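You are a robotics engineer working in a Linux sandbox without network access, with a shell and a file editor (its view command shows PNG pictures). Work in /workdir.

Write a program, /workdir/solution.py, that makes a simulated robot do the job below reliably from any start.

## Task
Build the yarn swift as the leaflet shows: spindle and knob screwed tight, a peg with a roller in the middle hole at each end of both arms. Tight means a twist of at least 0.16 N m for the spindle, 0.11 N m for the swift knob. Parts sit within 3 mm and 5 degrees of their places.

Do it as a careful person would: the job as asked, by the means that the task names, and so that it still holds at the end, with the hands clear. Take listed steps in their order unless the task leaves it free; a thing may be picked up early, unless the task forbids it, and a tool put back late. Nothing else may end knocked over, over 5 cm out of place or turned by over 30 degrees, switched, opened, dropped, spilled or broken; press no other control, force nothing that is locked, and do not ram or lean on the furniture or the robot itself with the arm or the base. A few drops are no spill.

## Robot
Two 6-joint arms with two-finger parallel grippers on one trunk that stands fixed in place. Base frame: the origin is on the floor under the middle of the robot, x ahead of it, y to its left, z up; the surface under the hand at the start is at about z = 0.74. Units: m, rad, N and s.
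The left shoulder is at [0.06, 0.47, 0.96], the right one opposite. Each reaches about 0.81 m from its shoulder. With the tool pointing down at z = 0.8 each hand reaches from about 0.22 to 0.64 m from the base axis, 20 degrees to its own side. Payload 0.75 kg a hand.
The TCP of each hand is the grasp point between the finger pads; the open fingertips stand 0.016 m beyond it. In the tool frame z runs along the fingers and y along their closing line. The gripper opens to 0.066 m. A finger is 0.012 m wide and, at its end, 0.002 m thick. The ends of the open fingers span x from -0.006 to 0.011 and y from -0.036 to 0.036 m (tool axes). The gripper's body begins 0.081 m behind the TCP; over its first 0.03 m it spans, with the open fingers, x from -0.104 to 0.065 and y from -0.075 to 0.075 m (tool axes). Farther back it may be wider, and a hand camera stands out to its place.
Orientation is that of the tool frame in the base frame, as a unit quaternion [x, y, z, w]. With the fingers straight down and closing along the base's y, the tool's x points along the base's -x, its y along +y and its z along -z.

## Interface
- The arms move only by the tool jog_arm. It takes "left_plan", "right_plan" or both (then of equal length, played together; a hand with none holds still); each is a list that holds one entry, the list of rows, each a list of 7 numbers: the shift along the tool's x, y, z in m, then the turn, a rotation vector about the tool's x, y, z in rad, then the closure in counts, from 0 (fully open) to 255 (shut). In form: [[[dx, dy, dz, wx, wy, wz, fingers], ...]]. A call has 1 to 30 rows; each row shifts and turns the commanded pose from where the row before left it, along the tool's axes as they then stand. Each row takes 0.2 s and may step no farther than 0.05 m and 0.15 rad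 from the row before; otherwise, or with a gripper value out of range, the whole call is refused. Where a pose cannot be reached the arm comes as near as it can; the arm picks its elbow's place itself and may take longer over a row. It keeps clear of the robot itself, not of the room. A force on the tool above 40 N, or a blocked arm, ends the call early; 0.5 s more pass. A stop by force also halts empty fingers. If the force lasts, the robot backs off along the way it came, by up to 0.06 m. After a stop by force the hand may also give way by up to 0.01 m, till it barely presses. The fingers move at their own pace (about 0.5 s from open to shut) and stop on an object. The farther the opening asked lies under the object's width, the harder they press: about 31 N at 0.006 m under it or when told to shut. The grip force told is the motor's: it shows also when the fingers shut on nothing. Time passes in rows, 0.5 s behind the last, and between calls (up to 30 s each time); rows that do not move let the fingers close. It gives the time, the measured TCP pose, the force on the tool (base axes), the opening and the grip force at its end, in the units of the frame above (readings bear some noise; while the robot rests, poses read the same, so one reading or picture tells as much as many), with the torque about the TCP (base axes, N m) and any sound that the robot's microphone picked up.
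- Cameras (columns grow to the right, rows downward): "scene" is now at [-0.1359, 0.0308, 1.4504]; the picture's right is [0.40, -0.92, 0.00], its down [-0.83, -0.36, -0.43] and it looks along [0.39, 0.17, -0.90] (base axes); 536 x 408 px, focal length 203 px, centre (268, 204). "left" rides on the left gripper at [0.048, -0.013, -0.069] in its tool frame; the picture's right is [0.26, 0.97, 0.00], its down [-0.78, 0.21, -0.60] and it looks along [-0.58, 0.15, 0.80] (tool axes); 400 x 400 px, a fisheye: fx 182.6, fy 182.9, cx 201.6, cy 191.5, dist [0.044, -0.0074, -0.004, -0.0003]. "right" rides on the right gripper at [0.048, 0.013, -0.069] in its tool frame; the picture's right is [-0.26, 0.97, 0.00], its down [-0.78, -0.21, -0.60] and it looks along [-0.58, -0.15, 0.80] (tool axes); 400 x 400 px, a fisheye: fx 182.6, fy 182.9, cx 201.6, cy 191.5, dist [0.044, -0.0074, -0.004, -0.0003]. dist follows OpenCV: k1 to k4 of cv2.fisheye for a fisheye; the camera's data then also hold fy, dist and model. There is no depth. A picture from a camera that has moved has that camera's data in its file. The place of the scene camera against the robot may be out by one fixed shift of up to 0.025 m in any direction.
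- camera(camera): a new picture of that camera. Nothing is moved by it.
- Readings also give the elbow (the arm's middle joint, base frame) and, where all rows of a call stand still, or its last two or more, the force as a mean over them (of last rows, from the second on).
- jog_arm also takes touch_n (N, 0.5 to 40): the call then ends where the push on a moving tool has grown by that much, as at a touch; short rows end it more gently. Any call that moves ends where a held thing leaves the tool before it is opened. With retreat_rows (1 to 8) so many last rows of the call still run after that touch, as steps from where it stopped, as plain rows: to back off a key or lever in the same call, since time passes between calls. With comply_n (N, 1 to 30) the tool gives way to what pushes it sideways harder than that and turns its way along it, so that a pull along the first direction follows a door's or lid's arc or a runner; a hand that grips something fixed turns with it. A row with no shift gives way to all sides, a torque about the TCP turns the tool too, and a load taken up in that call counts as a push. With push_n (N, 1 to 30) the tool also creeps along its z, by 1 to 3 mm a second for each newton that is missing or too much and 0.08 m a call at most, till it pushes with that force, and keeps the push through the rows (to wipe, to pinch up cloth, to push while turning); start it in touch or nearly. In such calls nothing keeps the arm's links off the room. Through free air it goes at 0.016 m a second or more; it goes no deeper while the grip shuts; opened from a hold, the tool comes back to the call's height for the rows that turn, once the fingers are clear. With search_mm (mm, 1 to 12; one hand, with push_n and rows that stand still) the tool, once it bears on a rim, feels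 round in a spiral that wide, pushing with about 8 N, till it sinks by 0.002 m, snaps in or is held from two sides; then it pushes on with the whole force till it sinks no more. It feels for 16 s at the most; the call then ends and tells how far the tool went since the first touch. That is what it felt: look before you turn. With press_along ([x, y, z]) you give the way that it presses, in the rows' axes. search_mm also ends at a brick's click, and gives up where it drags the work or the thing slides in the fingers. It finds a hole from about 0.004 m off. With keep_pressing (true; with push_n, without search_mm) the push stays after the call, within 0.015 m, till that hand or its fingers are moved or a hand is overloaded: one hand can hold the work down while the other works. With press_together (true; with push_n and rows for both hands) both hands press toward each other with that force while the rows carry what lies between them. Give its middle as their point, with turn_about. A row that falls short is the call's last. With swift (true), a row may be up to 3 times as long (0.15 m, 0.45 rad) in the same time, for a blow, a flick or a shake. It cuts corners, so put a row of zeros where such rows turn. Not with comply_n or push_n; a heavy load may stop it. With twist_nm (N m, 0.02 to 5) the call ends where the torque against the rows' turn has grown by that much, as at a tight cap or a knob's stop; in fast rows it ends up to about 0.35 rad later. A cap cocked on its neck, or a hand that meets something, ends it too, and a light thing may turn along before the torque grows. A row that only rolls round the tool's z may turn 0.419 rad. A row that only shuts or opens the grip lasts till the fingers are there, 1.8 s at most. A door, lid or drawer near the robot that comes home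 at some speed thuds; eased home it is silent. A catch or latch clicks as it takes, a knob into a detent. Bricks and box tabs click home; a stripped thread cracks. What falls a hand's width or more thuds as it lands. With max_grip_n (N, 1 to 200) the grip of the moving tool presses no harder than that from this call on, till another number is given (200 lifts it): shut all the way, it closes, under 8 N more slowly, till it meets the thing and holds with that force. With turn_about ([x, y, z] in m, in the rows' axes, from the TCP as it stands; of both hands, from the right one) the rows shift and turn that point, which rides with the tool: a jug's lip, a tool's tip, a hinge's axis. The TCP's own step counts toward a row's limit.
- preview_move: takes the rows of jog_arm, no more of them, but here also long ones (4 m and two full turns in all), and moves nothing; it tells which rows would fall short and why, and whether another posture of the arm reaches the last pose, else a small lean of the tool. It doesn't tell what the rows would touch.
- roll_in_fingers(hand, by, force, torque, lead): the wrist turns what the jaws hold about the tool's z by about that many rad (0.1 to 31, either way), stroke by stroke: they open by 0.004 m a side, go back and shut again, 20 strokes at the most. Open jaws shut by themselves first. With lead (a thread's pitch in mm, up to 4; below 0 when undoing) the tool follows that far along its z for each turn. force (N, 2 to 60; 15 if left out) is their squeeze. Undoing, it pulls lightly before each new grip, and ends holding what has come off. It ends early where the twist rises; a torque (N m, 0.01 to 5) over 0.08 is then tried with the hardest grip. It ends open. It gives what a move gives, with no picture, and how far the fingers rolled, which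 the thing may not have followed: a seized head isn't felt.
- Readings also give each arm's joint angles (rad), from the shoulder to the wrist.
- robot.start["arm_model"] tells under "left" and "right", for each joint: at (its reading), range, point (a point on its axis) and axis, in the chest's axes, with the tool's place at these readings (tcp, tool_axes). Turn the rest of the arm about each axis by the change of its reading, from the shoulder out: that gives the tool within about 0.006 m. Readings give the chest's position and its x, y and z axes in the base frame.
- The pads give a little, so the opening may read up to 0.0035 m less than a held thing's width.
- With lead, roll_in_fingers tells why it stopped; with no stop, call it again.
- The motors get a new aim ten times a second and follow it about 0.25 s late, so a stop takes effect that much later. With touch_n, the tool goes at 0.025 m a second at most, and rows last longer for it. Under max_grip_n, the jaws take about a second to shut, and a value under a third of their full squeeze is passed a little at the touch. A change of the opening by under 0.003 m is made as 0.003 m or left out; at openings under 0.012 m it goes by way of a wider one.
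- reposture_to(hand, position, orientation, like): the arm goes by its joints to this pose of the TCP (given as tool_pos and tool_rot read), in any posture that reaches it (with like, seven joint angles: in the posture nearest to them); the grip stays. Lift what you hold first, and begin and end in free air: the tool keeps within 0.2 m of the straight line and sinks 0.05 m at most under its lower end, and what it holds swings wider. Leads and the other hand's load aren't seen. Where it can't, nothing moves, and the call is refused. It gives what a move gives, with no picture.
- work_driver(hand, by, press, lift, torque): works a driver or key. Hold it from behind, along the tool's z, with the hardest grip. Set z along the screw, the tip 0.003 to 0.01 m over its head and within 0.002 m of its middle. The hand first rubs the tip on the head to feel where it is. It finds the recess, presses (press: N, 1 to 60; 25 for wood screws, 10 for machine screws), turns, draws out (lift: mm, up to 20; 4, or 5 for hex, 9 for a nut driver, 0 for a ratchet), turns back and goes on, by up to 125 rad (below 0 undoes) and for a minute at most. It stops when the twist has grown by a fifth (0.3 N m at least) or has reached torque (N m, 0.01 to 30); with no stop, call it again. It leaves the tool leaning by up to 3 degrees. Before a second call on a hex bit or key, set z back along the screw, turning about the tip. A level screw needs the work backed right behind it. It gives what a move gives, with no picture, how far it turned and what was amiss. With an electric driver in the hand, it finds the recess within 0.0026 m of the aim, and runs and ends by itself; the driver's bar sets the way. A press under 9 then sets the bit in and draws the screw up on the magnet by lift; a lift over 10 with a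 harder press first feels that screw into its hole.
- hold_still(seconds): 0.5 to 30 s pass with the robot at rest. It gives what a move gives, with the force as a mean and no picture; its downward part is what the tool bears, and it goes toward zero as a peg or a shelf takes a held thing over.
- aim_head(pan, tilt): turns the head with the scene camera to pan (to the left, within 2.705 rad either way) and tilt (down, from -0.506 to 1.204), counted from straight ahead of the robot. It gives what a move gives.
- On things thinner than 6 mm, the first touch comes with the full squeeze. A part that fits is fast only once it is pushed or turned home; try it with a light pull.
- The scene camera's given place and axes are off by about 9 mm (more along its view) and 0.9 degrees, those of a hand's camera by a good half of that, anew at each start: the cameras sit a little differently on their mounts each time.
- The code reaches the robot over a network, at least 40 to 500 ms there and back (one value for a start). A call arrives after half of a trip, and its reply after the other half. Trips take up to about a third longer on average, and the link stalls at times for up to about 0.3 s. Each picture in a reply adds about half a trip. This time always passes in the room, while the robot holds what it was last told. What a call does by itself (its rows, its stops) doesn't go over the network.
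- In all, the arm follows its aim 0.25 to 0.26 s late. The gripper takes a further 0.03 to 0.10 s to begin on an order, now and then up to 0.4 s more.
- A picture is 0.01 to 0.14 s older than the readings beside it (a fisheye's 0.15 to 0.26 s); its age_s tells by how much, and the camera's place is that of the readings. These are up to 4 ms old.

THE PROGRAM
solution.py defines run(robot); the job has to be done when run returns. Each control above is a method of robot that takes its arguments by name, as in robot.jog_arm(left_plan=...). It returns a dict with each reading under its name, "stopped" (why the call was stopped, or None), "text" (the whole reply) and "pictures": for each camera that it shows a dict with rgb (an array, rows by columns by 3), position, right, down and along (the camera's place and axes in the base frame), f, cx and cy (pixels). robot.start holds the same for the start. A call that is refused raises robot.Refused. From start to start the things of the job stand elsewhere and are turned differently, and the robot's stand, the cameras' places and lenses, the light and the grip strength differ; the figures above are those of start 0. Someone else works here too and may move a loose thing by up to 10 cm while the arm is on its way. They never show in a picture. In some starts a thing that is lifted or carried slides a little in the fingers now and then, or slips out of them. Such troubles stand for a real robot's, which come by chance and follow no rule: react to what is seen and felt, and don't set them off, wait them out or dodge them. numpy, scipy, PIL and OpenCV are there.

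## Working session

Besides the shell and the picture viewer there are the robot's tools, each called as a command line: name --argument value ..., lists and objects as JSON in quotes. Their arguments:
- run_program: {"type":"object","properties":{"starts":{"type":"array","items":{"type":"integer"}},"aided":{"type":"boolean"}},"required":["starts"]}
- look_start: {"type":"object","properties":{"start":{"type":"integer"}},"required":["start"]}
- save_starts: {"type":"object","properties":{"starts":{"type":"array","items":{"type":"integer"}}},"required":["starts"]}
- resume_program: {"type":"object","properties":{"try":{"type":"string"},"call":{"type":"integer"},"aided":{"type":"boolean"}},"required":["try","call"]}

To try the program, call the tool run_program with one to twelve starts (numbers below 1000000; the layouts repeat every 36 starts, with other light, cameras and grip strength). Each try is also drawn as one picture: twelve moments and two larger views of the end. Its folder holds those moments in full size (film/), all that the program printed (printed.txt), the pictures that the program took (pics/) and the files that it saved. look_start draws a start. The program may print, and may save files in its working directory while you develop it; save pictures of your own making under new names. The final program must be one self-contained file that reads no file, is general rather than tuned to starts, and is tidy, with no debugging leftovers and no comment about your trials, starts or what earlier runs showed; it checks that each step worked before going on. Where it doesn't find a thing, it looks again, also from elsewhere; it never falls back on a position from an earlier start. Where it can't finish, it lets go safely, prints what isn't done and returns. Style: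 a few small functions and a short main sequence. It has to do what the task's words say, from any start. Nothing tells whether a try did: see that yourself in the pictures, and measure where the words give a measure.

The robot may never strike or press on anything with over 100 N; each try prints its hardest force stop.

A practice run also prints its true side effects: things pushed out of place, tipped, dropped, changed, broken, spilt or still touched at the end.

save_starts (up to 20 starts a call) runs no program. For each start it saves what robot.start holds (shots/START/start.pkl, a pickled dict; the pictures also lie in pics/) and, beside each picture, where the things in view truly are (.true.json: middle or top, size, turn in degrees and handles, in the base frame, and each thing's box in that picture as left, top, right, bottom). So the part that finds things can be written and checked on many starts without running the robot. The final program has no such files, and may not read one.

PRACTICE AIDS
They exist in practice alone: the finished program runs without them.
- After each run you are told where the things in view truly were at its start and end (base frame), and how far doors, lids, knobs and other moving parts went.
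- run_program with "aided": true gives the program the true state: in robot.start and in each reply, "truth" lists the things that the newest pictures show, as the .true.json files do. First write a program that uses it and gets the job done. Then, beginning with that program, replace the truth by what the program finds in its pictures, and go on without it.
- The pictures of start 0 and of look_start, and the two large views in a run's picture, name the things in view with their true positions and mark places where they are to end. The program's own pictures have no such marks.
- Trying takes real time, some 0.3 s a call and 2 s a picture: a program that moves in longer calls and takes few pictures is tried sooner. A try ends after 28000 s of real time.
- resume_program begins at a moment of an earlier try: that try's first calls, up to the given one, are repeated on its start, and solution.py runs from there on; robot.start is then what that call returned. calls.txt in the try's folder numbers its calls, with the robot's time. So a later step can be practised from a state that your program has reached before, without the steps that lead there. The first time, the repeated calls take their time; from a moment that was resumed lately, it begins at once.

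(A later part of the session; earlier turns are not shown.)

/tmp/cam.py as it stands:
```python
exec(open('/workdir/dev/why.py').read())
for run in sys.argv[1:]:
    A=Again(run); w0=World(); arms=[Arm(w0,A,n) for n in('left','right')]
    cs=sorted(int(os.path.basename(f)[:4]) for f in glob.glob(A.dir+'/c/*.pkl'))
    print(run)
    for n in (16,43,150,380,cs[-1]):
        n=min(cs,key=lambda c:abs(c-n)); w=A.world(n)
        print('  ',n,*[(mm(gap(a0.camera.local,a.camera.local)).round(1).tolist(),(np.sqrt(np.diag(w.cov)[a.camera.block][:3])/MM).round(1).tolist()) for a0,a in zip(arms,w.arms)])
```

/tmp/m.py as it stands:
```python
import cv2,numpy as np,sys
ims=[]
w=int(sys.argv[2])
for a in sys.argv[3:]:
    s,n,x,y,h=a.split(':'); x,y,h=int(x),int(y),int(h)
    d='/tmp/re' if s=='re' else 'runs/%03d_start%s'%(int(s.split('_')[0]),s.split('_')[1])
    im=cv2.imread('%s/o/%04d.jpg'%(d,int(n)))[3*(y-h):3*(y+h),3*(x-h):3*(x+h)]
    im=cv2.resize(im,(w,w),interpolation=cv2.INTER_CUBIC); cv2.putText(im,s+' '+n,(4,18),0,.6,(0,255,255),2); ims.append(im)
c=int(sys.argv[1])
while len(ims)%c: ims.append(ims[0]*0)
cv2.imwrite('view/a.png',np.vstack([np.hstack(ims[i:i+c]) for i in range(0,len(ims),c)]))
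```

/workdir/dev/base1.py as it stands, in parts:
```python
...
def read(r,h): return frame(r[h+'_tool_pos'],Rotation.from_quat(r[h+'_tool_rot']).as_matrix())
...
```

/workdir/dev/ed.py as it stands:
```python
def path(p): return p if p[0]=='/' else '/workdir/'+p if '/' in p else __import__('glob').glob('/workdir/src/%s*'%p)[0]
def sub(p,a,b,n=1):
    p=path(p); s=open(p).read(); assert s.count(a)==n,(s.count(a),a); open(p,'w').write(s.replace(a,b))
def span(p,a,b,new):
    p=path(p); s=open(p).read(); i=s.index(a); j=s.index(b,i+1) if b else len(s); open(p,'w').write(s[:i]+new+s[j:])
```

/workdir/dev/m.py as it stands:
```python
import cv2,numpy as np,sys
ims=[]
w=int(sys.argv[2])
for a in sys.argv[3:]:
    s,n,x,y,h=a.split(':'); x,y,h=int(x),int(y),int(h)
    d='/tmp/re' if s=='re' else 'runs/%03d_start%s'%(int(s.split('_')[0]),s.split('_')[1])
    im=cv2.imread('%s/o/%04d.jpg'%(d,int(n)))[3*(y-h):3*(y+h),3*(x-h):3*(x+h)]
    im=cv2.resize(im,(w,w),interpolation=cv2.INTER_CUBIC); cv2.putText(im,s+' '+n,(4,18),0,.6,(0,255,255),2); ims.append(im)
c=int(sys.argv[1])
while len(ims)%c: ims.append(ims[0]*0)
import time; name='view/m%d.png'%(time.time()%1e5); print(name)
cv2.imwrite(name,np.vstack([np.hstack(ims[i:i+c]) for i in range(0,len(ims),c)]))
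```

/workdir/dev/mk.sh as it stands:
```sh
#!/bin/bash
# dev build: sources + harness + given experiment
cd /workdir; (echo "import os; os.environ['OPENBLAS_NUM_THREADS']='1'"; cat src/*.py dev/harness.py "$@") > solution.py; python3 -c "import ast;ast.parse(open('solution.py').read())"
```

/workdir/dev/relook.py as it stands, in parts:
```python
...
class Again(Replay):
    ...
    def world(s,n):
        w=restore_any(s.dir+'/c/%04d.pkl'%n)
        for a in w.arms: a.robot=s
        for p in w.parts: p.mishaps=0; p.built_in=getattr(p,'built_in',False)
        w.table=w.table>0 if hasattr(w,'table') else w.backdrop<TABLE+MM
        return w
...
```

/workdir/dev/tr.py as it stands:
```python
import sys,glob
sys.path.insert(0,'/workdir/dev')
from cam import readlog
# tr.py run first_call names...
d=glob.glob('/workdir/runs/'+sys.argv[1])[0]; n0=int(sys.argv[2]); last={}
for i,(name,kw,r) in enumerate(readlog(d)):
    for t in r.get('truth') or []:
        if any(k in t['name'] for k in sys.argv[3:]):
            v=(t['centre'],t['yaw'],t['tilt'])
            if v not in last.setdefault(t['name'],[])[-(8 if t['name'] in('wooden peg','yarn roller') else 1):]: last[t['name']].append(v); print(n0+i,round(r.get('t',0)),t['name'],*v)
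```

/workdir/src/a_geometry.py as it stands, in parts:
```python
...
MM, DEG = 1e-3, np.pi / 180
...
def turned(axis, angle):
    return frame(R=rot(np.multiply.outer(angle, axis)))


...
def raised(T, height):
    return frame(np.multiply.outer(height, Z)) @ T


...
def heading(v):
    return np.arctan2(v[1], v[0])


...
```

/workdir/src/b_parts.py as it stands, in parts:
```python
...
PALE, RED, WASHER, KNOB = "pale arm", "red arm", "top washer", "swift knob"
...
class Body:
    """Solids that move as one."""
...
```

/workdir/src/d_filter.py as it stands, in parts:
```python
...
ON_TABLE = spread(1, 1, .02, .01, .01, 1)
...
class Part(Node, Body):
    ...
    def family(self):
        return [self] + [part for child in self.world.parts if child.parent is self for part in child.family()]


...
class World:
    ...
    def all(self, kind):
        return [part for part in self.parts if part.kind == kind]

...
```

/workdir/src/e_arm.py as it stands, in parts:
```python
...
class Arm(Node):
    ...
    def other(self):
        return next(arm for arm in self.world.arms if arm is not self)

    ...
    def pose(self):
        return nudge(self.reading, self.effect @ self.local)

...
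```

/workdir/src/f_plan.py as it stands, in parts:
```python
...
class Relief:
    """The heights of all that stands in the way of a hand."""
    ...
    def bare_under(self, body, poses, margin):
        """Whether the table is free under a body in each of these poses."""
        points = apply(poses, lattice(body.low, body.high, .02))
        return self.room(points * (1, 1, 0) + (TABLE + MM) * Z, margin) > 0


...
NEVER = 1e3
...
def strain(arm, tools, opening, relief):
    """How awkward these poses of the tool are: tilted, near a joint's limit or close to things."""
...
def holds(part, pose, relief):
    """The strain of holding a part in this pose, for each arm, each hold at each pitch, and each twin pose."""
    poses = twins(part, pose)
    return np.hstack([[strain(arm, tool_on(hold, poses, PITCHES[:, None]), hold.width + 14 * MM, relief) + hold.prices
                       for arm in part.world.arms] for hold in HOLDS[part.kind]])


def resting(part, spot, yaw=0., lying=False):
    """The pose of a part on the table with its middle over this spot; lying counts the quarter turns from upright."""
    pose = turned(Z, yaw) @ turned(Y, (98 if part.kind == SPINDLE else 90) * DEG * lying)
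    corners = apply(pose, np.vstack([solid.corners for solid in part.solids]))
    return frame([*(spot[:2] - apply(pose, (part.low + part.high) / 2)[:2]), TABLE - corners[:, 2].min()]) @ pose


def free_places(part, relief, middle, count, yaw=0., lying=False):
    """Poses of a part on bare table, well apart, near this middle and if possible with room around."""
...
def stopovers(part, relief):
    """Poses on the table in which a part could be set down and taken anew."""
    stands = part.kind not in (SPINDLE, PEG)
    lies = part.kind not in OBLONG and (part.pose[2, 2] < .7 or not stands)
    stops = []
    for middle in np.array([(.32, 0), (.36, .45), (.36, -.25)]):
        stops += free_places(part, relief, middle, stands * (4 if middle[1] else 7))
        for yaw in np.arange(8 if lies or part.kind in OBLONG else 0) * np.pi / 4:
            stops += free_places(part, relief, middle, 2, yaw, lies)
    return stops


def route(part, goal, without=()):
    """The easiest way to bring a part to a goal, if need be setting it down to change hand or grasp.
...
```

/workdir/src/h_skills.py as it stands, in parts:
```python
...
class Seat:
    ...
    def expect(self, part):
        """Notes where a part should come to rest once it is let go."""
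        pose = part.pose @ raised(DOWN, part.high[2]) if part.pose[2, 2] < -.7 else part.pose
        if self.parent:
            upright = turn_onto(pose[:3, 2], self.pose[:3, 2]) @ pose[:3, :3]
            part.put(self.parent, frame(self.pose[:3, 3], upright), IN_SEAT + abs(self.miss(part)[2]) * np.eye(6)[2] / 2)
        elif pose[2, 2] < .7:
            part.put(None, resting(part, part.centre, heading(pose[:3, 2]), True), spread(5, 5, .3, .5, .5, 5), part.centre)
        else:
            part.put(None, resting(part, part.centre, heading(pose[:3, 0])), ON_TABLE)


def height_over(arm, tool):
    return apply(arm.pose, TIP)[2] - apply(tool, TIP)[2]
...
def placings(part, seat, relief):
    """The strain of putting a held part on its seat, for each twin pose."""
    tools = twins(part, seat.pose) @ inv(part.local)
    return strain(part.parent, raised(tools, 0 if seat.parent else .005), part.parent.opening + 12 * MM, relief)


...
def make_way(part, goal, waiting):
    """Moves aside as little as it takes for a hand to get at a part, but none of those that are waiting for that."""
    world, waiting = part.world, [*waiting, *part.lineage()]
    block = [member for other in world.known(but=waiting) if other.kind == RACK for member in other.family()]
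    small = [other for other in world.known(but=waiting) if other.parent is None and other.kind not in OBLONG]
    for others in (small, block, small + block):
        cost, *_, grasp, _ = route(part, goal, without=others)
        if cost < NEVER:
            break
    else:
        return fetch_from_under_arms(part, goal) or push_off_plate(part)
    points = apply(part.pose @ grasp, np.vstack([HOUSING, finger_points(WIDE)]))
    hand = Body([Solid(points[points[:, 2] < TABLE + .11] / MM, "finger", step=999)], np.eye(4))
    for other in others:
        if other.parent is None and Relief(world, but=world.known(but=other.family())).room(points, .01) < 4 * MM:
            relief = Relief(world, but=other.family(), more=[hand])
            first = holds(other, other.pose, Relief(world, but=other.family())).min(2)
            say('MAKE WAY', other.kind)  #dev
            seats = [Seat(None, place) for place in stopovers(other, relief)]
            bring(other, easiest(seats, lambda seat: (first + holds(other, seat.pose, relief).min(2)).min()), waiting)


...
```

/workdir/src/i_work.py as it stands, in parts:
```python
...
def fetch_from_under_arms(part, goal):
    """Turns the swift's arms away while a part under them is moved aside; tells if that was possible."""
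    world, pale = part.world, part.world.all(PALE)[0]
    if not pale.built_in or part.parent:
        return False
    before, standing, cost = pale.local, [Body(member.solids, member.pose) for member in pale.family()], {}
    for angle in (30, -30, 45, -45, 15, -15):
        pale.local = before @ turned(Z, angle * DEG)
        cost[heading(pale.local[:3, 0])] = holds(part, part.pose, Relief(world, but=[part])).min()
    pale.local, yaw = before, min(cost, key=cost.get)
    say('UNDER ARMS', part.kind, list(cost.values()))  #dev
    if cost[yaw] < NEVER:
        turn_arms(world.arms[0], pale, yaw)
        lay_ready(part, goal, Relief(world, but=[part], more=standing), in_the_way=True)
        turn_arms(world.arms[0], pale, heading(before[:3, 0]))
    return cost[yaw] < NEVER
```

resume_program --try "052_start2027" --call 770 --aided true

```text
start 2027: the program ran to its end; ended at 2179 s after 469 calls; force stops 3, the hardest at 46 N; side effects: none; picture: runs/054_start2027/film.png
truly, at the start (base frame, m): swift base middle [0.347, 0.254, 0.75], turned 107.0 degrees; cross foot middle [0.559, 0.165, 0.75], turned -112.0 degrees; riser sleeve middle [0.469, -0.039, 0.75], turned 155.0 degrees; thrust washer middle [0.425, -0.285, 0.744], turned -77.0 degrees; pale arm middle [0.424, 0.47, 0.75], turned -2.0 degrees; red arm middle [0.531, 0.566, 0.75], turned 8.0 degrees; top washer middle [0.458, 0.028, 0.744], turned -44.0 degrees; wooden peg middle [0.574, -0.071, 0.786], turned -106.0 degrees; yarn roller middle [0.323, 0.045, 0.765], turned -92.0 degrees; wooden peg middle [0.561, -0.114, 0.786], turned -106.0 degrees; yarn roller middle [0.384, -0.159, 0.765], turned -111.0 degrees; wooden peg middle [0.549, -0.157, 0.786],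 turned -106.0 degrees; yarn roller middle [0.261, -0.141, 0.765], turned -79.0 degrees; wooden peg middle [0.537, -0.201, 0.786], turned -106.0 degrees; yarn roller middle [0.359, -0.219, 0.765], turned -124.0 degrees; spindle middle [0.586, -0.028, 0.796], turned -106.0 degrees
truly, at the end (base frame, m): swift base middle [0.413, 0.145, 0.75], turned 68.0 degrees; cross foot middle [0.413, 0.145, 0.75], turned 158.0 degrees; pale arm middle [0.413, 0.145, 0.814], turned -99.0 degrees; red arm middle [0.413, 0.145, 0.814], turned -8.0 degrees; top washer middle [0.413, 0.145, 0.828], turned -3.0 degrees; wooden peg middle [0.574, -0.069, 0.786], turned -106.0 degrees; yarn roller middle [0.444, 0.468, 0.755], turned -95.0 degrees; wooden peg middle [0.562, -0.112, 0.786], turned -106.0 degrees; yarn roller middle [0.275, -0.125, 0.765], turned -95.0 degrees; wooden peg middle [0.549, -0.156, 0.786], turned -106.0 degrees; yarn roller middle [0.447, -0.088, 0.765], turned -96.0 degrees; wooden peg middle [0.537, -0.199, 0.786], turned -106.0 degrees; yarn roller middle [0.416, -0.267, 0.765], turned -138.0 degrees; swift knob middle [0.352, 0.448, 0.756], turned 0.0 degrees; peg block middle [0.562, -0.112, 0.751], turned -106.0 degrees
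FAILED it does not come out right
```

resume_program --try "052_start2022" --call 1245 --aided true

```text
start 2022: the program ran to its end; ended at 2503 s after 87 calls; force stops 0; side effects: none; picture: runs/055_start2022/film.png
truly, at the start (base frame, m): swift base middle [0.451, 0.187, 0.75], turned 179.0 degrees; cross foot middle [0.4, 0.39, 0.75], turned 159.0 degrees; riser sleeve middle [0.26, 0.1, 0.75], turned -47.0 degrees; thrust washer middle [0.386, 0.257, 0.744], turned -148.0 degrees; pale arm middle [0.417, 0.596, 0.75], turned 2.0 degrees; red arm middle [0.356, 0.738, 0.75], turned 0.0 degrees; top washer middle [0.375, -0.252, 0.744], turned -104.0 degrees; wooden peg middle [0.495, -0.016, 0.786], turned -54.0 degrees; yarn roller middle [0.227, 0.001, 0.765], turned -3.0 degrees; wooden peg middle [0.521, -0.052, 0.786], turned -54.0 degrees; yarn roller middle [0.35, 0.012, 0.765], turned -100.0 degrees; wooden peg middle [0.547, -0.089, 0.786], turned -54.0 degrees; yarn roller middle [0.318, -0.057, 0.765], turned -51.0 degrees; wooden peg middle [0.573, -0.125, 0.786], turned -54.0 degrees; yarn roller middle [0.238, -0.089, 0.765], turned -90.0 degrees; spindle middle [0.503, 0.054, 0.751], turned 34.0 degrees
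truly, at the end (base frame, m): swift base middle [0.399, 0.2, 0.75], turned 55.0 degrees; cross foot middle [0.399, 0.2, 0.75], turned 146.0 degrees; thrust washer middle [0.399, 0.201, 0.8], turned -172.0 degrees; pale arm middle [0.399, 0.201, 0.814], turned -124.0 degrees; red arm middle [0.399, 0.201, 0.814], turned -33.0 degrees; top washer middle [0.399, 0.201, 0.828], turned 80.0 degrees; wooden peg middle [0.313, 0.077, 0.851], turned -27.0 degrees; yarn roller middle [0.525, 0.118, 0.849], turned 159.0 degrees; wooden peg middle [0.525, 0.118, 0.851], turned 64.0 degrees; yarn roller middle [0.314, 0.077, 0.849], turned -122.0 degrees; yarn roller middle [0.273, 0.284, 0.849], turned -117.0 degrees; yarn roller middle [0.484, 0.326, 0.849], turned 123.0 degrees; spindle middle [0.399, 0.2, 0.794], turned 45.0 degrees; swift knob middle [0.399, 0.2, 0.844], turned 26.0 degrees; peg block middle [0.517, -0.055, 0.751], turned -55.0 degrees; succulent middle [0.694, 0.792, 0.792], turned -75.0 degrees
```

```bash
cd /workdir; H=400 W=130 dev/l 54 2027 770 1000 | grep -v "at grasp\|WEAK\|LINE UP\|POSTURE\|sink" | head -60; python3 dev/tr.py 054_start2027 770 "swift knob" | awk '{k=int($NF/15)} k!=p{print} {p=k}' | head -30
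```

```text
[770 1245] STEP fit_knob real 0
[770 1245] MISSING ['swift knob']
[772 1246] route swift knob 0.758 stop 0 left pitch 0.0 width 34.0
[776 1252] TROUBLE the swift knob lies another way
[777 1255] route swift knob 1000.015 stop 0 left pitch 0.0 width 34.0
[777 1255] route swift knob 1000.069 stop 0 left pitch -10.0 width 34.0
[777 1255] route swift knob 1000.074 stop 0 left pitch 10.0 width 34.0
[777 1255] route swift knob 1000.065 stop 0 left pitch 0.0 width 34.0
[777 1255] UNDER ARMS swift knob [np.float64(1000.0), np.float64(0.7595526003453463), np.float64(1000.0), np.float64(1000.0), np.f
[786 1278] TURNED -13.298
[786 1278] ASIDE swift knob 2000.0 63 2.5
[786 1278] route swift knob 1000.073 stop 0 left pitch 10.0 width 34.0
[786 1278] route swift knob 1000.017 stop 0 left pitch 0.0 width 34.0
[786 1278] route swift knob 1000.073 stop 0 left pitch 10.0 width 34.0
[786 1278] route swift knob 1000.016 stop 0 left pitch 180.0 width 34.0
[786 1278] UNDER ARMS swift knob [np.float64(0.32109793552334887), np.float64(1000.0), np.float64(1000.0), np.float64(1000.0), np.
[795 1302] TURNED -3.775
[804 1314] TURNED -1.772
[813 1327] TURNED -0.92
[813 1327] ASIDE swift knob 2000.0 63 2.5
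[813 1327] route swift knob 1000.032 stop 0 left pitch 0.0 width 34.0
[813 1327] route swift knob 1000.003 stop 0 left pitch 0.0 width 34.0
[813 1327] route swift knob 1000.061 stop 0 left pitch 0.0 width 34.0
[813 1327] route swift knob 1000.016 stop 0 left pitch 0.0 width 34.0
[813 1327] UNDER ARMS swift knob [np.float64(1000.0), np.float64(0.7405747568325998), np.float64(1000.0), np.float64(1000.0), np.f
[822 1354] TURNED -13.885
[822 1354] ASIDE swift knob 2000.0 63 2.5
[822 1354] route swift knob 1000.072 stop 0 left pitch 0.0 width 34.0
[822 1354] route swift knob 1000.022 stop 0 left pitch 0.0 width 34.0
[822 1354] route swift knob 1000.015 stop 0 left pitch 0.0 width 34.0
[822 1354] route swift knob 1000.005 stop 0 left pitch 0.0 width 34.0
[822 1354] UNDER ARMS swift knob [np.float64(0.6216366682530609), np.float64(1000.0), np.float64(1000.0), np.float64(1000.0), np.f
[831 1380] TURNED -26.912
[831 1380] ASIDE swift knob 2000.0 63 2.5
[831 1380] route swift knob 1000.053 stop 0 left pitch 0.0 width 34.0
[831 1380] route swift knob 1000.0 stop 0 left pitch 0.0 width 34.0
[831 1380] route swift knob 1000.108 stop 0 left pitch 0.0 width 34.0
[831 1380] route swift knob 1000.013 stop 0 left pitch 0.0 width 34.0
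[831 1380] UNDER ARMS swift knob [np.float64(0.7210272474298648), np.float64(1000.0), np.float64(0.6217268034706964), np.float64(0
[840 1403] TURNED -14.541
[840 1403] ASIDE swift knob 2000.0 63 2.5
[840 1403] route swift knob 1000.039 stop 0 left pitch 180.0 width 34.0
[840 1403] route swift knob 1000.003 stop 0 left pitch 0.0 width 34.0
[840 1403] route swift knob 1000.027 stop 0 left pitch 0.0 width 34.0
[840 1403] route swift knob 1000.023 stop 0 left pitch 0.0 width 34.0
[840 1403] UNDER ARMS swift knob [np.float64(0.7498872000385844), np.float64(1000.0), np.float64(1000.0), np.float64(1000.0), np.f
[849 1430] TURNED -0.579
[849 1430] ASIDE swift knob 2000.0 63 2.5
[849 1430] route swift knob 1000.098 stop 0 left pitch 0.0 width 34.0
[849 1430] route swift knob 1000.012 stop 0 left pitch 0.0 width 34.0
[849 1430] route swift knob 1000.095 stop 0 left pitch 0.0 width 34.0
[849 1430] route swift knob 1000.001 stop 0 left pitch 0.0 width 34.0
[849 1430] UNDER ARMS swift knob [np.float64(1000.0), np.float64(0.7721366861480526), np.float64(1000.0), np.float64(1000.0), np.f
[858 1456] TURNED -14.431
[858 1456] ASIDE swift knob 2000.0 63 2.5
[858 1456] route swift knob 1000.003 stop 0 left pitch 0.0 width 34.0
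[858 1456] route swift knob 1000.006 stop 0 left pitch 0.0 width 34.0
[858 1456] route swift knob 1000.038 stop 0 left pitch 0.0 width 34.0
[858 1456] route swift knob 1000.006 stop 0 left pitch 0.0 width 34.0
[858 1456] UNDER ARMS swift knob [np.float64(0.7435526956885932), np.float64(1000.0), np.float64(1000.0), np.float64(1000.0), np.f
993 0 swift knob [0.294, 0.113, 0.75] 132.0 180
```

```bash
cd /workdir && H=900 W=150 dev/l 54 2027 1000 1300 | grep -v "at grasp\|WEAK\|LINE UP\|POSTURE\|sink\|knob 1000\|TURNED\|UNDER\|ASIDE" | head -50; python3 dev/tr.py 054_start2027 770 "swift knob" | awk '{k=int($NF/15)} k!=p{print} {p=k}' | head -30
```

```text
[1000 1791] GRIP yarn roller 30.5
[1012 1806] PLACED yarn roller [-0.9 -0.5 -0. -0. -0. -0.1]
[1012 1806] CHECKPOINT done yarn roller
[1012 1806] MAKE WAY yarn roller
[1012 1806] route yarn roller 0.455 stop 0 right pitch -10.0 width 32.0
[1022 1821] GRIP yarn roller 30.2
[1035 1837] PLACED yarn roller [1.1 -0.5 -0. -0. -0. -0.1]
[1035 1837] CHECKPOINT done yarn roller
[1035 1837] MAKE WAY yarn roller
[1035 1837] route yarn roller 0.455 stop 0 right pitch -10.0 width 32.0
[1045 1850] GRIP yarn roller 28.5
[1058 1867] PLACED yarn roller [1.3 -0.5 -0. -0. 0. 0.2]
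[1058 1867] CHECKPOINT done yarn roller
[1058 1867] route swift knob 13.175 stop 33 left pitch -135.0 width 34.0
[1070 1890] GRIP swift knob 32.3
[1084 1911] PLACED swift knob [2.8 -0.6 -0.2 0.3 0. -3. ]
[1084 1911] route swift knob 4.347 stop 0 left pitch -45.0 width 34.0
[1095 1931] GRIP swift knob 30.7
[1099 1940] SHIFTED swift knob 29.111 [0.43, 0.59]
[1108 1952] TROUBLE the swift knob is not where it was thought to be
[1109 1955] MISSING ['swift knob']
[1112 1962] route swift knob 0.82 stop 0 left pitch 10.0 width 34.0
[1116 1967] TROUBLE the swift knob lies another way
[1117 1971] route swift knob 10.172 stop 41 left pitch 135.0 width 34.0
[1128 1993] GRIP swift knob 32.3
[1141 2013] PLACED swift knob [-3.8 -0.3 -0.2 -0.1 -0. 0.9]
[1141 2013] route swift knob 5.545 stop 0 left pitch -45.0 width 34.0
[1152 2033] GRIP swift knob 30.7
[1156 2041] SHIFTED swift knob 41.613 [0.0, 0.58]
[1157 2043] CALL jog_arm {} stopped in row 2 (left hand): the force on the tool passed its limit at 46 N (the readings are from after the stop); the c
[1157 2043] TROUBLE stopped in row 2 (left hand): the force on the tool passed its limit at 46 N (the readings are from after the stop); the commanded
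[1163 2051] CALL jog_arm {} stopped in row 3 (left hand): the force on the tool passed its limit at 44 N (the readings are from after the stop); the c
[1163 2051] TROUBLE stopped in row 3 (left hand): the force on the tool passed its limit at 44 N (the readings are from after the stop); the commanded
[1169 2060] CALL jog_arm {} stopped in row 5 (left hand): the force on the tool passed its limit at 41 N (the readings are from after the stop); the c
[1169 2060] TROUBLE stopped in row 5 (left hand): the force on the tool passed its limit at 41 N (the readings are from after the stop); the commanded
[1183 2086] PLACED swift knob [-4.1 0.9 -0. -0. -0. -0. ]
[1183 2086] route swift knob 0.384 stop 0 left pitch 0.0 width 34.0
[1194 2106] GRIP swift knob 30.5
[1207 2122] TROUBLE the swift knob is not where it was thought to be
[1208 2124] MISSING ['swift knob', 'yarn roller']
[1211 2128] route swift knob 4.465 stop 0 left pitch 35.0 width 34.0
[1215 2139] TROUBLE the swift knob lies another way
[1216 2142] route swift knob 6.266 stop 32 left pitch -90.0 width 34.0
[1226 2160] GRIP swift knob 30.5
[1239 2179] PLACED swift knob [-1.3 -1.6 -0.2 0.3 -0. -2.1]
[1239 2179] FAILED it does not come out right
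993 0 swift knob [0.294, 0.113, 0.75] 132.0 180
```

```bash
cd /workdir && python3 dev/tr.py 054_start2027 770 "swift knob" | awk '{k=int($NF/15)} k!=p{print} {p=k}' | head -3;  python3 dev/tr.py 054_start2027 770 "swift knob" | wc -l; H=900 W=150 dev/l 54 2027 1084 1108 | grep -v "POSTURE"; ls runs/054_start2027/o | awk '{n=substr($1,1,4)+0} n>1080&&n<1165' | tr '\n' ' '; python3 dev/m.py 4 380 054_2027:1084:200:170:110 054_2027:1091:200:170:110 054_2027:1097:200:170:110 054_2027:1099:200:170:110 054_2027:1101:200:170:110 054_2027:1148:200:170:110 054_2027:1154:200:170:110 054_2027:1156:200:170:110
```

```text
993 0 swift knob [0.294, 0.113, 0.75] 132.0 180
1
[1084 1911] PLACED swift knob [2.8 -0.6 -0.2 0.3 0. -3. ]
[1084 1911] route swift knob 4.347 stop 0 left pitch -45.0 width 34.0
[1092 1927] at grasp [-0.6 0.7 9.5]
[1093 1928] at grasp [0.7 0.5 4. ]
[1094 1930] at grasp [1.1 -0.2 -1.2]
[1095 1931] GRIP swift knob 30.7
[1099 1940] SHIFTED swift knob 29.111 [0.43, 0.59]
[1099 1940] LINE UP [-0.3 -4.7 48.7] [-2. -0.5 1.2]
[1101 1943] LINE UP [-0.1 -5.7 17.7] [-0.6 0.3 -0.8]
[1102 1945] sink 0 9.517 [2.5 1.4 0. 0. -0.4 0.2] [-1. -1. 12.7]
[1103 1947] sink 0 3.638 [3.3 1.3 -0. -0. -0.7 0.5] [-3. -0.3 17.9]
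[1104 1948] sink 0 3.638 [3.3 1.4 -0. -0. -0.7 0.5] [-3.4 0.5 21.5]
[1108 1952] TROUBLE the swift knob is not where it was thought to be
1084.jpg 1087.jpg 1088.jpg 1091.jpg 1097.jpg 1099.jpg 1101.jpg 1108.jpg 1112.jpg 1115.jpg 1116.jpg 1120.jpg 1121.jpg 1124.jpg 1130.jpg 1132.jpg 1134.jpg 1141.jpg 1144.jpg 1145.jpg 1148.jpg 1154.jpg 1156.jpg 1162.jpg view/m92599.png
```

View /workdir/view/m92599.png

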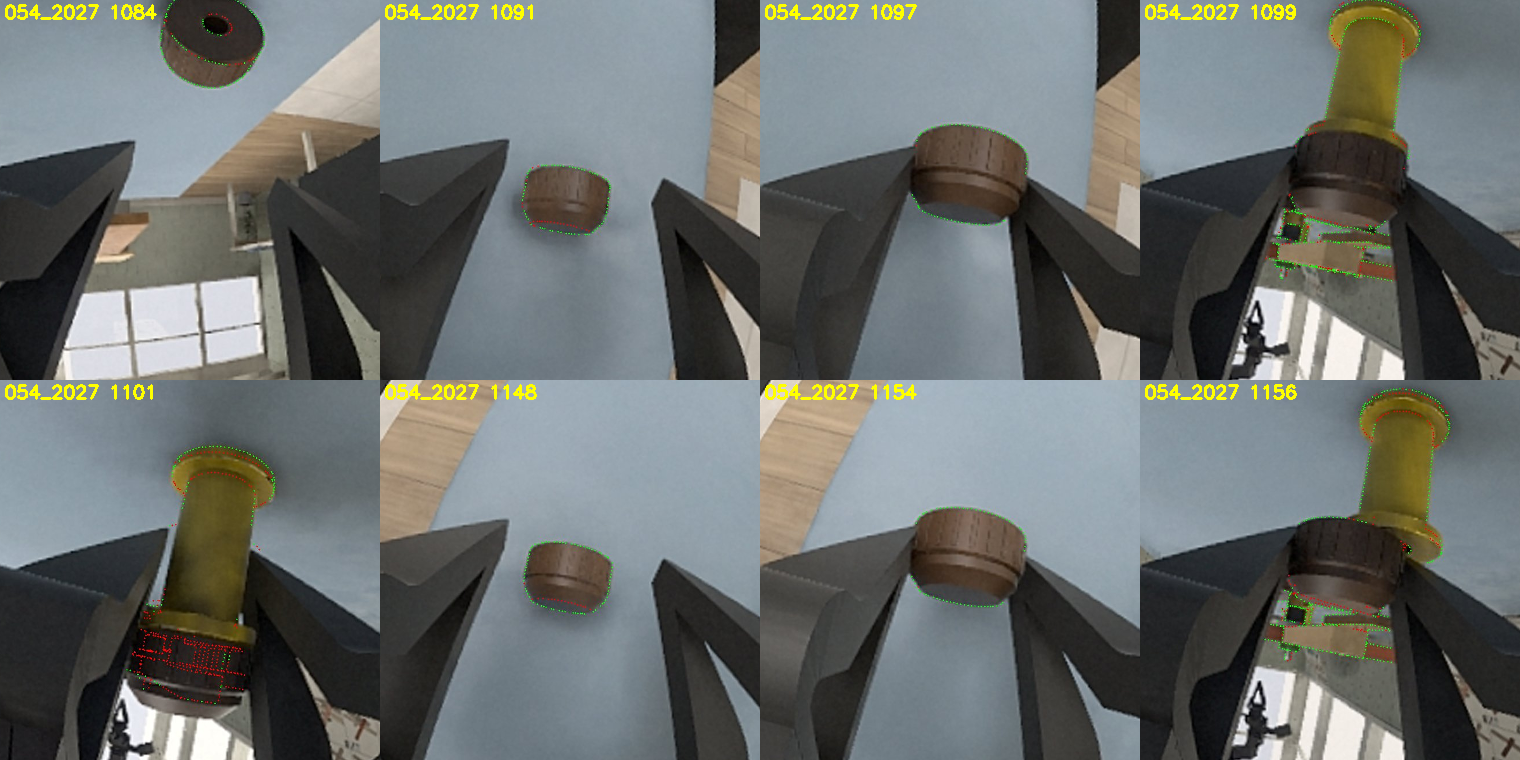

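```bash
cd /workdir && cat > /tmp/e.py <<'E'
exec(open('/workdir/dev/ed.py').read())
sub('h_','''relief = Relief(world, but=other.family(), more=[hand])''','''relief = Relief(world, but=other.family(), more=[hand, Body(part.solids, goal)])''')
sub('h_','''    return strain(part.parent, raised(tools, 0 if seat.parent else .005), part.parent.opening + 12 * MM, relief)
''','''    cost = strain(part.parent, raised(tools, 0 if seat.parent else .005), part.parent.opening + 12 * MM, relief)
    return cost if seat.parent or relief.bare_under(part, seat.pose, 0) else cost + NEVER
''')
sub('h_','''resting(part, part.centre, heading(pose[:3, 0])), ON_TABLE)


def height_over''','''resting(part, part.centre, heading(pose[:3, 0]), 2 * (self.pose[2, 2] < -.7)), ON_TABLE)


def height_over''')
sub('f_','''        stops += free_places(part, relief, middle, stands * (4 if middle[1] else 7))''','''        stops += free_places(part, relief, middle, stands * (4 if middle[1] else 7), lying=2 * on_its_head)''')
sub('f_','''    stops = []
''','''    on_its_head, stops = part.kind == KNOB and part.pose[2, 2] < -.7, []
''')
sub('i_','''    if not pale.built_in or part.parent:''','''    if not pale.built_in or part.parent or not part.seat.parent:''')
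sub('i_','''holds(part, part.pose, Relief(world, but=[part])).min()
    pale.local, yaw''','''route(part, part.seat.pose)[0]
    pale.local, yaw''')
sub('i_','''list(cost.values()))''','''np.array(list(cost.values())))''')
E
python3 /tmp/e.py; cat > /tmp/t.py <<'E'
exec(open('/workdir/dev/leaf.py').read().split('runs={}')[0])
def say(*a): print(*a)
A=Again('054_start2027',770); w=A.world(779); remap(w); p=w.all(KNOB)[0]; print(p.pose[2,2],p.centre*1000)
def turn_arms(arm,pale,yaw): pale.local=pale.local@turned(Z,yaw-heading(pale.local[:3,0])); print('turn',yaw/DEG)
def bring(part,seat,waiting=()):
    for _ in range(3):
        c,arm,hold,grasp,stop=route(part,seat.pose); part.local=seat.pose if stop is None else stop; print(' ->',part.centre*1000,part.pose[2,2])
        if stop is None: return
fetch_from_under_arms(p,p.seat.pose); bring(p,p.seat)
E
ls runs/054_start2027/c | head -6 | tr '\n' ' '; python3 /tmp/t.py
```

```text
0771.pkl 0774.pkl 0775.pkl 0778.pkl 0785.pkl 0787.pkl Traceback (most recent call last):
  File "/tmp/t.py", line 3, in <module>
    A=Again('054_start2027',770); w=A.world(779); remap(w); p=w.all(KNOB)[0]; print(p.pose[2,2],p.centre*1000)
                                    ~~~~~~~^^^^^
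  File "<string>", line 8, in world
  File "<string>", line 9, in restore_any
FileNotFoundError: [Errno 2] No such file or directory: '/workdir/runs/054_start2027/c/0779.pkl'
```

```bash
cd /workdir && sed -i 's/A.world(779)/A.world(778)/' /tmp/t.py && python3 /tmp/t.py 2>&1 | cut -c1-150
```

```text
-0.9999999999633403 [298.5 109.4 750. ]
route swift knob 1000.0001036223488 stop 0 left pitch 0.0 width 34.0
route swift knob 9.71120607553558 stop 27 left pitch 165.0 width 34.0
route swift knob 1000.0001036223488 stop 0 left pitch 0.0 width 34.0
route swift knob 1000.0001036223488 stop 0 left pitch 0.0 width 34.0
route swift knob 9.706814876162934 stop 27 left pitch -165.0 width 34.0
route swift knob 8.756031999023076 stop 27 left pitch 180.0 width 34.0
UNDER ARMS swift knob [1000.     9.7 1000.  1000.     9.7    8.8]
turn -14.53994462257886
ASIDE swift knob 2000.000103622349 63 5.187686114611455
route swift knob 4.668345884411622 stop 27 left pitch 180.0 width 34.0
 -> [427.6 408.7 750. ] -1.0
route swift knob 3.2677110198597843 stop 0 left pitch 135.0 width 34.0
 -> [415.9 468.3 757. ] 2.220446049250313e-16
turn 0.45986850954796676
route swift knob 2.687686114611455 stop 0 left pitch 45.0 width 34.0
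 -> [417.7 140.6 851. ] 0.9999995562295588
```

```bash
cd /workdir && bash dev/mk.sh; df -h /workdir | tail -1; du -sh runs
```

```text
/dev/vda        252G   49G   33G  61% /
38G	runs
```

run_program --starts '[2074,2070,2071,2083,2084,2085,2087,2065]' --aided true

```text
start 2074: the program ran to its end; ended at 2278 s after 1282 calls; force stops 0; side effects: none; picture: runs/056_start2074/film.png
truly, at the start (base frame, m): swift base middle [0.348, 0.278, 0.75], turned -93.0 degrees; cross foot middle [0.474, 0.315, 0.75], turned -93.0 degrees; riser sleeve middle [0.258, 0.33, 0.75], turned 149.0 degrees; thrust washer middle [0.289, -0.019, 0.744], turned -122.0 degrees; pale arm middle [0.529, 0.588, 0.75], turned 4.0 degrees; red arm middle [0.379, 0.742, 0.75], turned 13.0 degrees; top washer middle [0.283, 0.193, 0.744], turned 90.0 degrees; wooden peg middle [0.527, 0.076, 0.786], turned -96.0 degrees; yarn roller middle [0.371, 0.091, 0.765], turned -94.0 degrees; wooden peg middle [0.523, 0.031, 0.786], turned -96.0 degrees; yarn roller middle [0.432, 0.017, 0.765], turned -85.0 degrees; wooden peg middle [0.519, -0.014, 0.786], turned -96.0 degrees; yarn roller middle [0.443, 0.069, 0.765], turned -82.0 degrees; wooden peg middle [0.514, -0.059, 0.786], turned -96.0 degrees; yarn roller middle [0.497, -0.12, 0.765], turned -65.0 degrees; spindle middle [0.532, 0.12, 0.796], turned -96.0 degrees
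truly, at the end (base frame, m): swift base middle [0.396, 0.242, 0.75], turned -104.0 degrees; cross foot middle [0.396, 0.242, 0.75], turned -14.0 degrees; riser sleeve middle [0.396, 0.243, 0.786], turned 131.0 degrees; thrust washer middle [0.396, 0.243, 0.8], turned -139.0 degrees; pale arm middle [0.397, 0.242, 0.814], turned -106.0 degrees; red arm middle [0.397, 0.242, 0.814], turned -17.0 degrees; top washer middle [0.396, 0.242, 0.828], turned -90.0 degrees; wooden peg middle [0.356, 0.098, 0.851], turned -117.0 degrees; yarn roller middle [0.253, 0.287, 0.849], turned 171.0 degrees; wooden peg middle [0.541, 0.198, 0.851], turned -41.0 degrees; yarn roller middle [0.541, 0.198, 0.849], turned 19.0 degrees; yarn roller middle [0.355, 0.097, 0.849], turned 9.0 degrees; yarn roller middle [0.438, 0.386, 0.849], turned 167.0 degrees; spindle middle [0.396, 0.242, 0.794], turned -73.0 degrees; swift knob middle [0.396, 0.242, 0.844], turned -65.0 degrees; succulent middle [0.722, 0.839, 0.792], turned -76.0 degrees

start 2070: the program ran to its end; ended at 2069 s after 1214 calls; force stops 0; side effects: none; picture: runs/056_start2070/film.png
truly, at the start (base frame, m): swift base middle [0.588, 0.13, 0.75], turned -86.0 degrees; cross foot middle [0.43, 0.39, 0.75], turned 58.0 degrees; riser sleeve middle [0.472, 0.181, 0.75], turned 33.0 degrees; thrust washer middle [0.399, 0.142, 0.744], turned -107.0 degrees; pale arm middle [0.592, 0.545, 0.75], turned 178.0 degrees; red arm middle [0.494, 0.632, 0.75], turned -4.0 degrees; top washer middle [0.315, -0.123, 0.744], turned 154.0 degrees; wooden peg middle [0.601, -0.118, 0.786], turned -108.0 degrees; yarn roller middle [0.448, -0.036, 0.765], turned -94.0 degrees; wooden peg middle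 [0.587, -0.161, 0.786], turned -108.0 degrees; yarn roller middle [0.352, -0.073, 0.765], turned -109.0 degrees; wooden peg middle [0.573, -0.203, 0.786], turned -108.0 degrees; yarn roller middle [0.424, -0.089, 0.765], turned -131.0 degrees; wooden peg middle [0.559, -0.246, 0.786], turned -108.0 degrees; yarn roller middle [0.306, -0.238, 0.765], turned -105.0 degrees; spindle middle [0.615, -0.075, 0.796], turned -108.0 degrees
truly, at the end (base frame, m): swift base middle [0.4, 0.128, 0.75], turned -103.0 degrees; cross foot middle [0.4, 0.128, 0.75], turned -13.0 degrees; pale arm middle [0.4, 0.128, 0.814], turned 76.0 degrees; red arm middle [0.4, 0.128, 0.814], turned -14.0 degrees; wooden peg middle [0.363, -0.018, 0.851], turned -88.0 degrees; yarn roller middle [0.546, 0.09, 0.849], turned -69.0 degrees; yarn roller middle [0.363, -0.018, 0.849], turned -159.0 degrees; wooden peg middle [0.438, 0.275, 0.851], turned 90.0 degrees; yarn roller middle [0.438, 0.275, 0.849], turned 22.0 degrees; wooden peg middle [0.255, 0.166, 0.851], turned -176.0 degrees; yarn roller middle [0.255, 0.165, 0.849], turned -164.0 degrees; swift knob middle [0.4, 0.128, 0.844], turned 67.0 degrees; peg block middle [0.585, -0.162, 0.751], turned -109.0 degrees

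start 2071: the program ran to its end; ended at 1994 s after 1252 calls; force stops 0; side effects: none; picture: runs/056_start2071/film.png
truly, at the start (base frame, m): swift base middle [0.556, 0.12, 0.75], turned -22.0 degrees; cross foot middle [0.56, 0.32, 0.75], turned -150.0 degrees; riser sleeve middle [0.583, 0.018, 0.75], turned -46.0 degrees; thrust washer middle [0.352, -0.086, 0.744], turned 166.0 degrees; pale arm middle [0.618, 0.49, 0.75], turned -5.0 degrees; red arm middle [0.571, 0.581, 0.75], turned -12.0 degrees; top washer middle [0.562, -0.363, 0.744], turned -108.0 degrees; wooden peg middle [0.568, -0.129, 0.786], turned -93.0 degrees; yarn roller middle [0.293, -0.016, 0.765], turned -77.0 degrees; wooden peg middle [0.565, -0.174, 0.786], turned -93.0 degrees; yarn roller middle [0.442, -0.112, 0.765], turned -86.0 degrees; wooden peg middle [0.563, -0.219, 0.786], turned -93.0 degrees; yarn roller middle [0.349, -0.175, 0.765], turned -84.0 degrees; wooden peg middle [0.56, -0.264, 0.786], turned -93.0 degrees; yarn roller middle [0.447, -0.207, 0.765], turned 113.0 degrees; spindle middle [0.498, -0.086, 0.751], turned -14.0 degrees
truly, at the end (base frame, m): swift base middle [0.419, 0.144, 0.75], turned -137.0 degrees; cross foot middle [0.419, 0.144, 0.75], turned 134.0 degrees; pale arm middle [0.419, 0.144, 0.814], turned 44.0 degrees; red arm middle [0.419, 0.144, 0.814], turned -47.0 degrees; yarn roller middle [0.311, 0.039, 0.849], turned -98.0 degrees; yarn roller middle [0.527, 0.248, 0.849], turned 114.0 degrees; wooden peg middle [0.317, 0.252, 0.851], turned -154.0 degrees; yarn roller middle [0.317, 0.252, 0.849], turned -164.0 degrees; wooden peg middle [0.311, 0.04, 0.851], turned -64.0 degrees; yarn roller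 middle [0.523, 0.034, 0.849], turned -130.0 degrees; spindle middle [0.419, 0.144, 0.794], turned -95.0 degrees; swift knob middle [0.419, 0.144, 0.844], turned -115.0 degrees; peg block middle [0.56, -0.176, 0.751], turned -94.0 degrees

start 2083: the program ran to its end; ended at 1828 s after 1205 calls; force stops 0; side effects: none; picture: runs/056_start2083/film.png
truly, at the start (base frame, m): swift base middle [0.44, 0.347, 0.75], turned 58.0 degrees; cross foot middle [0.512, 0.558, 0.75], turned -170.0 degrees; riser sleeve middle [0.267, 0.417, 0.75], turned -105.0 degrees; thrust washer middle [0.238, 0.011, 0.744], turned 41.0 degrees; pale arm middle [0.361, 0.653, 0.75], turned 4.0 degrees; red arm middle [0.4, 0.835, 0.75], turned 144.0 degrees; top washer middle [0.356, 0.164, 0.744], turned -118.0 degrees; wooden peg middle [0.482, 0.104, 0.786], turned -86.0 degrees; yarn roller middle [0.253, 0.185, 0.765], turned -83.0 degrees; wooden peg middle [0.485, 0.059, 0.786], turned -86.0 degrees; yarn roller middle [0.416, 0.047, 0.765], turned -86.0 degrees; wooden peg middle [0.488, 0.014, 0.786], turned -86.0 degrees; yarn roller middle [0.329, -0.052, 0.765], turned -98.0 degrees; wooden peg middle [0.492, -0.031, 0.786], turned -86.0 degrees; yarn roller middle [0.423, -0.127, 0.765], turned -61.0 degrees; spindle middle [0.585, 0.149, 0.751], turned -31.0 degrees
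truly, at the end (base frame, m): swift base middle [0.406, 0.335, 0.75], turned -88.0 degrees; cross foot middle [0.406, 0.335, 0.75], turned -177.0 degrees; thrust washer middle [0.406, 0.335, 0.8], turned 162.0 degrees; pale arm middle [0.406, 0.335, 0.814], turned -89.0 degrees; red arm middle [0.406, 0.335, 0.814], turned -179.0 degrees; top washer middle [0.406, 0.335, 0.828], turned -149.0 degrees; wooden peg middle [0.409, 0.185, 0.851], turned -88.0 degrees; yarn roller middle [0.555, 0.336, 0.849], turned 23.0 degrees; wooden peg middle [0.555, 0.336, 0.851], turned -21.0 degrees; yarn roller middle [0.409, 0.186, 0.849], turned -85.0 degrees; yarn roller middle [0.255, 0.334, 0.849], turned 179.0 degrees; yarn roller middle [0.402, 0.485, 0.849], turned 148.0 degrees; spindle middle [0.406, 0.335, 0.794], turned 20.0 degrees; swift knob middle [0.406, 0.335, 0.844], turned 51.0 degrees

start 2084: the program ran to its end; ended at 2260 s after 1174 calls; force stops 0; side effects: none; picture: runs/056_start2084/film.png
truly, at the start (base frame, m): swift base middle [0.427, 0.269, 0.75], turned 77.0 degrees; cross foot middle [0.564, 0.447, 0.75], turned -122.0 degrees; riser sleeve middle [0.394, -0.139, 0.75], turned -90.0 degrees; thrust washer middle [0.375, 0.038, 0.744], turned -84.0 degrees; pale arm middle [0.486, 0.626, 0.75], turned -5.0 degrees; red arm middle [0.477, 0.729, 0.75], turned -3.0 degrees; top washer middle [0.344, 0.184, 0.744], turned 26.0 degrees; wooden peg middle [0.544, -0.001, 0.786], turned -95.0 degrees; yarn roller middle [0.297, 0.107, 0.765], turned -59.0 degrees; wooden peg middle [0.54, -0.046, 0.786], turned -95.0 degrees; yarn roller middle [0.471, -0.02, 0.765], turned -99.0 degrees; wooden peg middle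 [0.536, -0.09, 0.786], turned -95.0 degrees; yarn roller middle [0.449, 0.037, 0.765], turned -116.0 degrees; wooden peg middle [0.532, -0.135, 0.786], turned -95.0 degrees; yarn roller middle [0.379, -0.082, 0.765], turned 72.0 degrees; spindle middle [0.555, 0.142, 0.751], turned 5.0 degrees
truly, at the end (base frame, m): swift base middle [0.418, 0.243, 0.75], turned 72.0 degrees; cross foot middle [0.418, 0.243, 0.75], turned -18.0 degrees; thrust washer middle [0.418, 0.244, 0.8], turned -102.0 degrees; pale arm middle [0.418, 0.244, 0.814], turned -109.0 degrees; red arm middle [0.418, 0.244, 0.814], turned 161.0 degrees; top washer middle [0.418, 0.243, 0.828], turned -12.0 degrees; wooden peg middle [0.369, 0.101, 0.851], turned -93.0 degrees; yarn roller middle [0.559, 0.193, 0.849], turned 11.0 degrees; wooden peg middle [0.559, 0.194, 0.851], turned 42.0 degrees; yarn roller middle [0.467, 0.385, 0.849], turned 79.0 degrees; yarn roller middle [0.37, 0.102, 0.849], turned -88.0 degrees; yarn roller middle [0.277, 0.294, 0.849], turned -6.0 degrees; spindle middle [0.418, 0.243, 0.794], turned 128.0 degrees; swift knob middle [0.418, 0.243, 0.844], turned -139.0 degrees; peg block middle [0.538, -0.048, 0.751], turned -97.0 degrees

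start 2085: the program ran to its end; ended at 2470 s after 1425 calls; force stops 0; side effects: none; picture: runs/056_start2085/film.png
truly, at the start (base frame, m): swift base middle [0.585, 0.337, 0.75], turned -37.0 degrees; cross foot middle [0.406, 0.474, 0.75], turned 81.0 degrees; riser sleeve middle [0.483, -0.009, 0.75], turned -67.0 degrees; thrust washer middle [0.341, 0.242, 0.744], turned -84.0 degrees; pale arm middle [0.599, 0.647, 0.75], turned -2.0 degrees; red arm middle [0.574, 0.808, 0.75], turned 176.0 degrees; top washer middle [0.317, -0.124, 0.744], turned 151.0 degrees; wooden peg middle [0.574, 0.018, 0.786], turned -91.0 degrees; yarn roller middle [0.392, 0.162, 0.765], turned -24.0 degrees; wooden peg middle [0.573, -0.027, 0.786], turned -91.0 degrees; yarn roller middle [0.551, 0.131, 0.765], turned -77.0 degrees; wooden peg middle [0.571, -0.072, 0.786], turned -91.0 degrees; yarn roller middle [0.39, -0.091, 0.765], turned -87.0 degrees; wooden peg middle [0.57, -0.117, 0.786], turned -91.0 degrees; yarn roller middle [0.353, 0.014, 0.765], turned -133.0 degrees; spindle middle [0.642, 0.174, 0.751], turned 108.0 degrees
truly, at the end (base frame, m): swift base middle [0.394, 0.166, 0.75], turned -134.0 degrees; cross foot middle [0.394, 0.166, 0.75], turned -43.0 degrees; pale arm middle [0.394, 0.166, 0.814], turned -134.0 degrees; red arm middle [0.394, 0.166, 0.814], turned -45.0 degrees; yarn roller middle [0.499, 0.275, 0.849], turned 145.0 degrees; yarn roller middle [0.291, 0.058, 0.849], turned -62.0 degrees; wooden peg middle [0.499, 0.276, 0.851], turned 137.0 degrees; yarn roller middle [0.288, 0.273, 0.849], turned -151.0 degrees; yarn roller middle [0.501, 0.06, 0.849], turned -73.0 degrees; swift knob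 middle [0.394, 0.166, 0.844], turned -10.0 degrees; peg block middle [0.57, -0.027, 0.751], turned -93.0 degrees

start 2087: the program ran to its end; ended at 1937 s after 1256 calls; force stops 0; side effects: none; picture: runs/056_start2087/film.png
truly, at the start (base frame, m): swift base middle [0.456, 0.244, 0.75], turned 162.0 degrees; cross foot middle [0.557, 0.437, 0.75], turned -46.0 degrees; riser sleeve middle [0.447, 0.157, 0.75], turned -67.0 degrees; thrust washer middle [0.458, -0.11, 0.744], turned 41.0 degrees; pale arm middle [0.533, 0.583, 0.75], turned -4.0 degrees; red arm middle [0.557, 0.701, 0.75], turned 16.0 degrees; top washer middle [0.332, 0.164, 0.744], turned 105.0 degrees; wooden peg middle [0.622, 0.096, 0.786], turned -118.0 degrees; yarn roller middle [0.431, 0.083, 0.765], turned -94.0 degrees; wooden peg middle [0.601, 0.056, 0.786], turned -118.0 degrees; yarn roller middle [0.36, 0.005, 0.765], turned -128.0 degrees; wooden peg middle [0.579, 0.017, 0.786], turned -118.0 degrees; yarn roller middle [0.346, -0.066, 0.765], turned -106.0 degrees; wooden peg middle [0.558, -0.023, 0.786], turned -118.0 degrees; yarn roller middle [0.397, -0.192, 0.765], turned -75.0 degrees; spindle middle [0.643, 0.135, 0.796], turned -118.0 degrees
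truly, at the end (base frame, m): swift base middle [0.406, 0.218, 0.75], turned 63.0 degrees; cross foot middle [0.406, 0.218, 0.75], turned 154.0 degrees; thrust washer middle [0.406, 0.218, 0.8], turned 43.0 degrees; pale arm middle [0.406, 0.218, 0.814], turned -118.0 degrees; red arm middle [0.406, 0.219, 0.814], turned -29.0 degrees; top washer middle [0.406, 0.218, 0.828], turned 67.0 degrees; wooden peg middle [0.334, 0.087, 0.851], turned -143.0 degrees; yarn roller middle [0.334, 0.087, 0.849], turned -18.0 degrees; wooden peg middle [0.537, 0.145, 0.851], turned -45.0 degrees; yarn roller middle [0.477, 0.351, 0.849], turned 56.0 degrees; yarn roller middle [0.275, 0.292, 0.849], turned 150.0 degrees; yarn roller middle [0.537, 0.145, 0.849], turned -6.0 degrees; spindle middle [0.406, 0.218, 0.794], turned 33.0 degrees; swift knob middle [0.406, 0.218, 0.844], turned 135.0 degrees

start 2065: the program ran to its end; ended at 2837 s after 1528 calls; force stops 0; side effects: none; picture: runs/056_start2065/film.png
truly, at the start (base frame, m): swift base middle [0.457, 0.21, 0.75], turned 86.0 degrees; cross foot middle [0.534, 0.4, 0.75], turned -180.0 degrees; riser sleeve middle [0.597, 0.064, 0.75], turned 45.0 degrees; thrust washer middle [0.3, 0.208, 0.744], turned -179.0 degrees; pale arm middle [0.467, 0.476, 0.75], turned -170.0 degrees; red arm middle [0.401, 0.607, 0.75], turned 5.0 degrees; top washer middle [0.334, -0.175, 0.744], turned 15.0 degrees; wooden peg middle [0.534, -0.058, 0.786], turned -90.0 degrees; yarn roller middle [0.432, -0.004, 0.765], turned -97.0 degrees; wooden peg middle [0.534, -0.103, 0.786], turned -90.0 degrees; yarn roller middle [0.426, -0.1, 0.765], turned -90.0 degrees; wooden peg middle [0.534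, -0.148, 0.786], turned -90.0 degrees; yarn roller middle [0.463, -0.237, 0.765], turned -87.0 degrees; wooden peg middle [0.533, -0.193, 0.786], turned -90.0 degrees; yarn roller middle [0.599, -0.26, 0.765], turned -171.0 degrees; spindle middle [0.661, -0.072, 0.751], turned -25.0 degrees
truly, at the end (base frame, m): swift base middle [0.395, 0.125, 0.75], turned 72.0 degrees; cross foot middle [0.395, 0.125, 0.75], turned 161.0 degrees; pale arm middle [0.395, 0.126, 0.814], turned 70.0 degrees; red arm middle [0.395, 0.126, 0.814], turned -21.0 degrees; wooden peg middle [0.343, -0.015, 0.851], turned -78.0 degrees; yarn roller middle [0.344, -0.015, 0.849], turned -73.0 degrees; yarn roller middle [0.447, 0.267, 0.849], turned 100.0 degrees; wooden peg middle [0.447, 0.267, 0.851], turned 108.0 degrees; yarn roller middle [0.256, 0.18, 0.849], turned -137.0 degrees; wooden peg middle [0.256, 0.179, 0.851], turned -158.0 degrees; yarn roller middle [0.536, 0.071, 0.849], turned -43.0 degrees; swift knob middle [0.395, 0.126, 0.844], turned -25.0 degrees; peg block middle [0.534, -0.105, 0.751], turned -90.0 degrees; succulent middle [0.742, 0.718, 0.792], turned -72.0 degrees
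```

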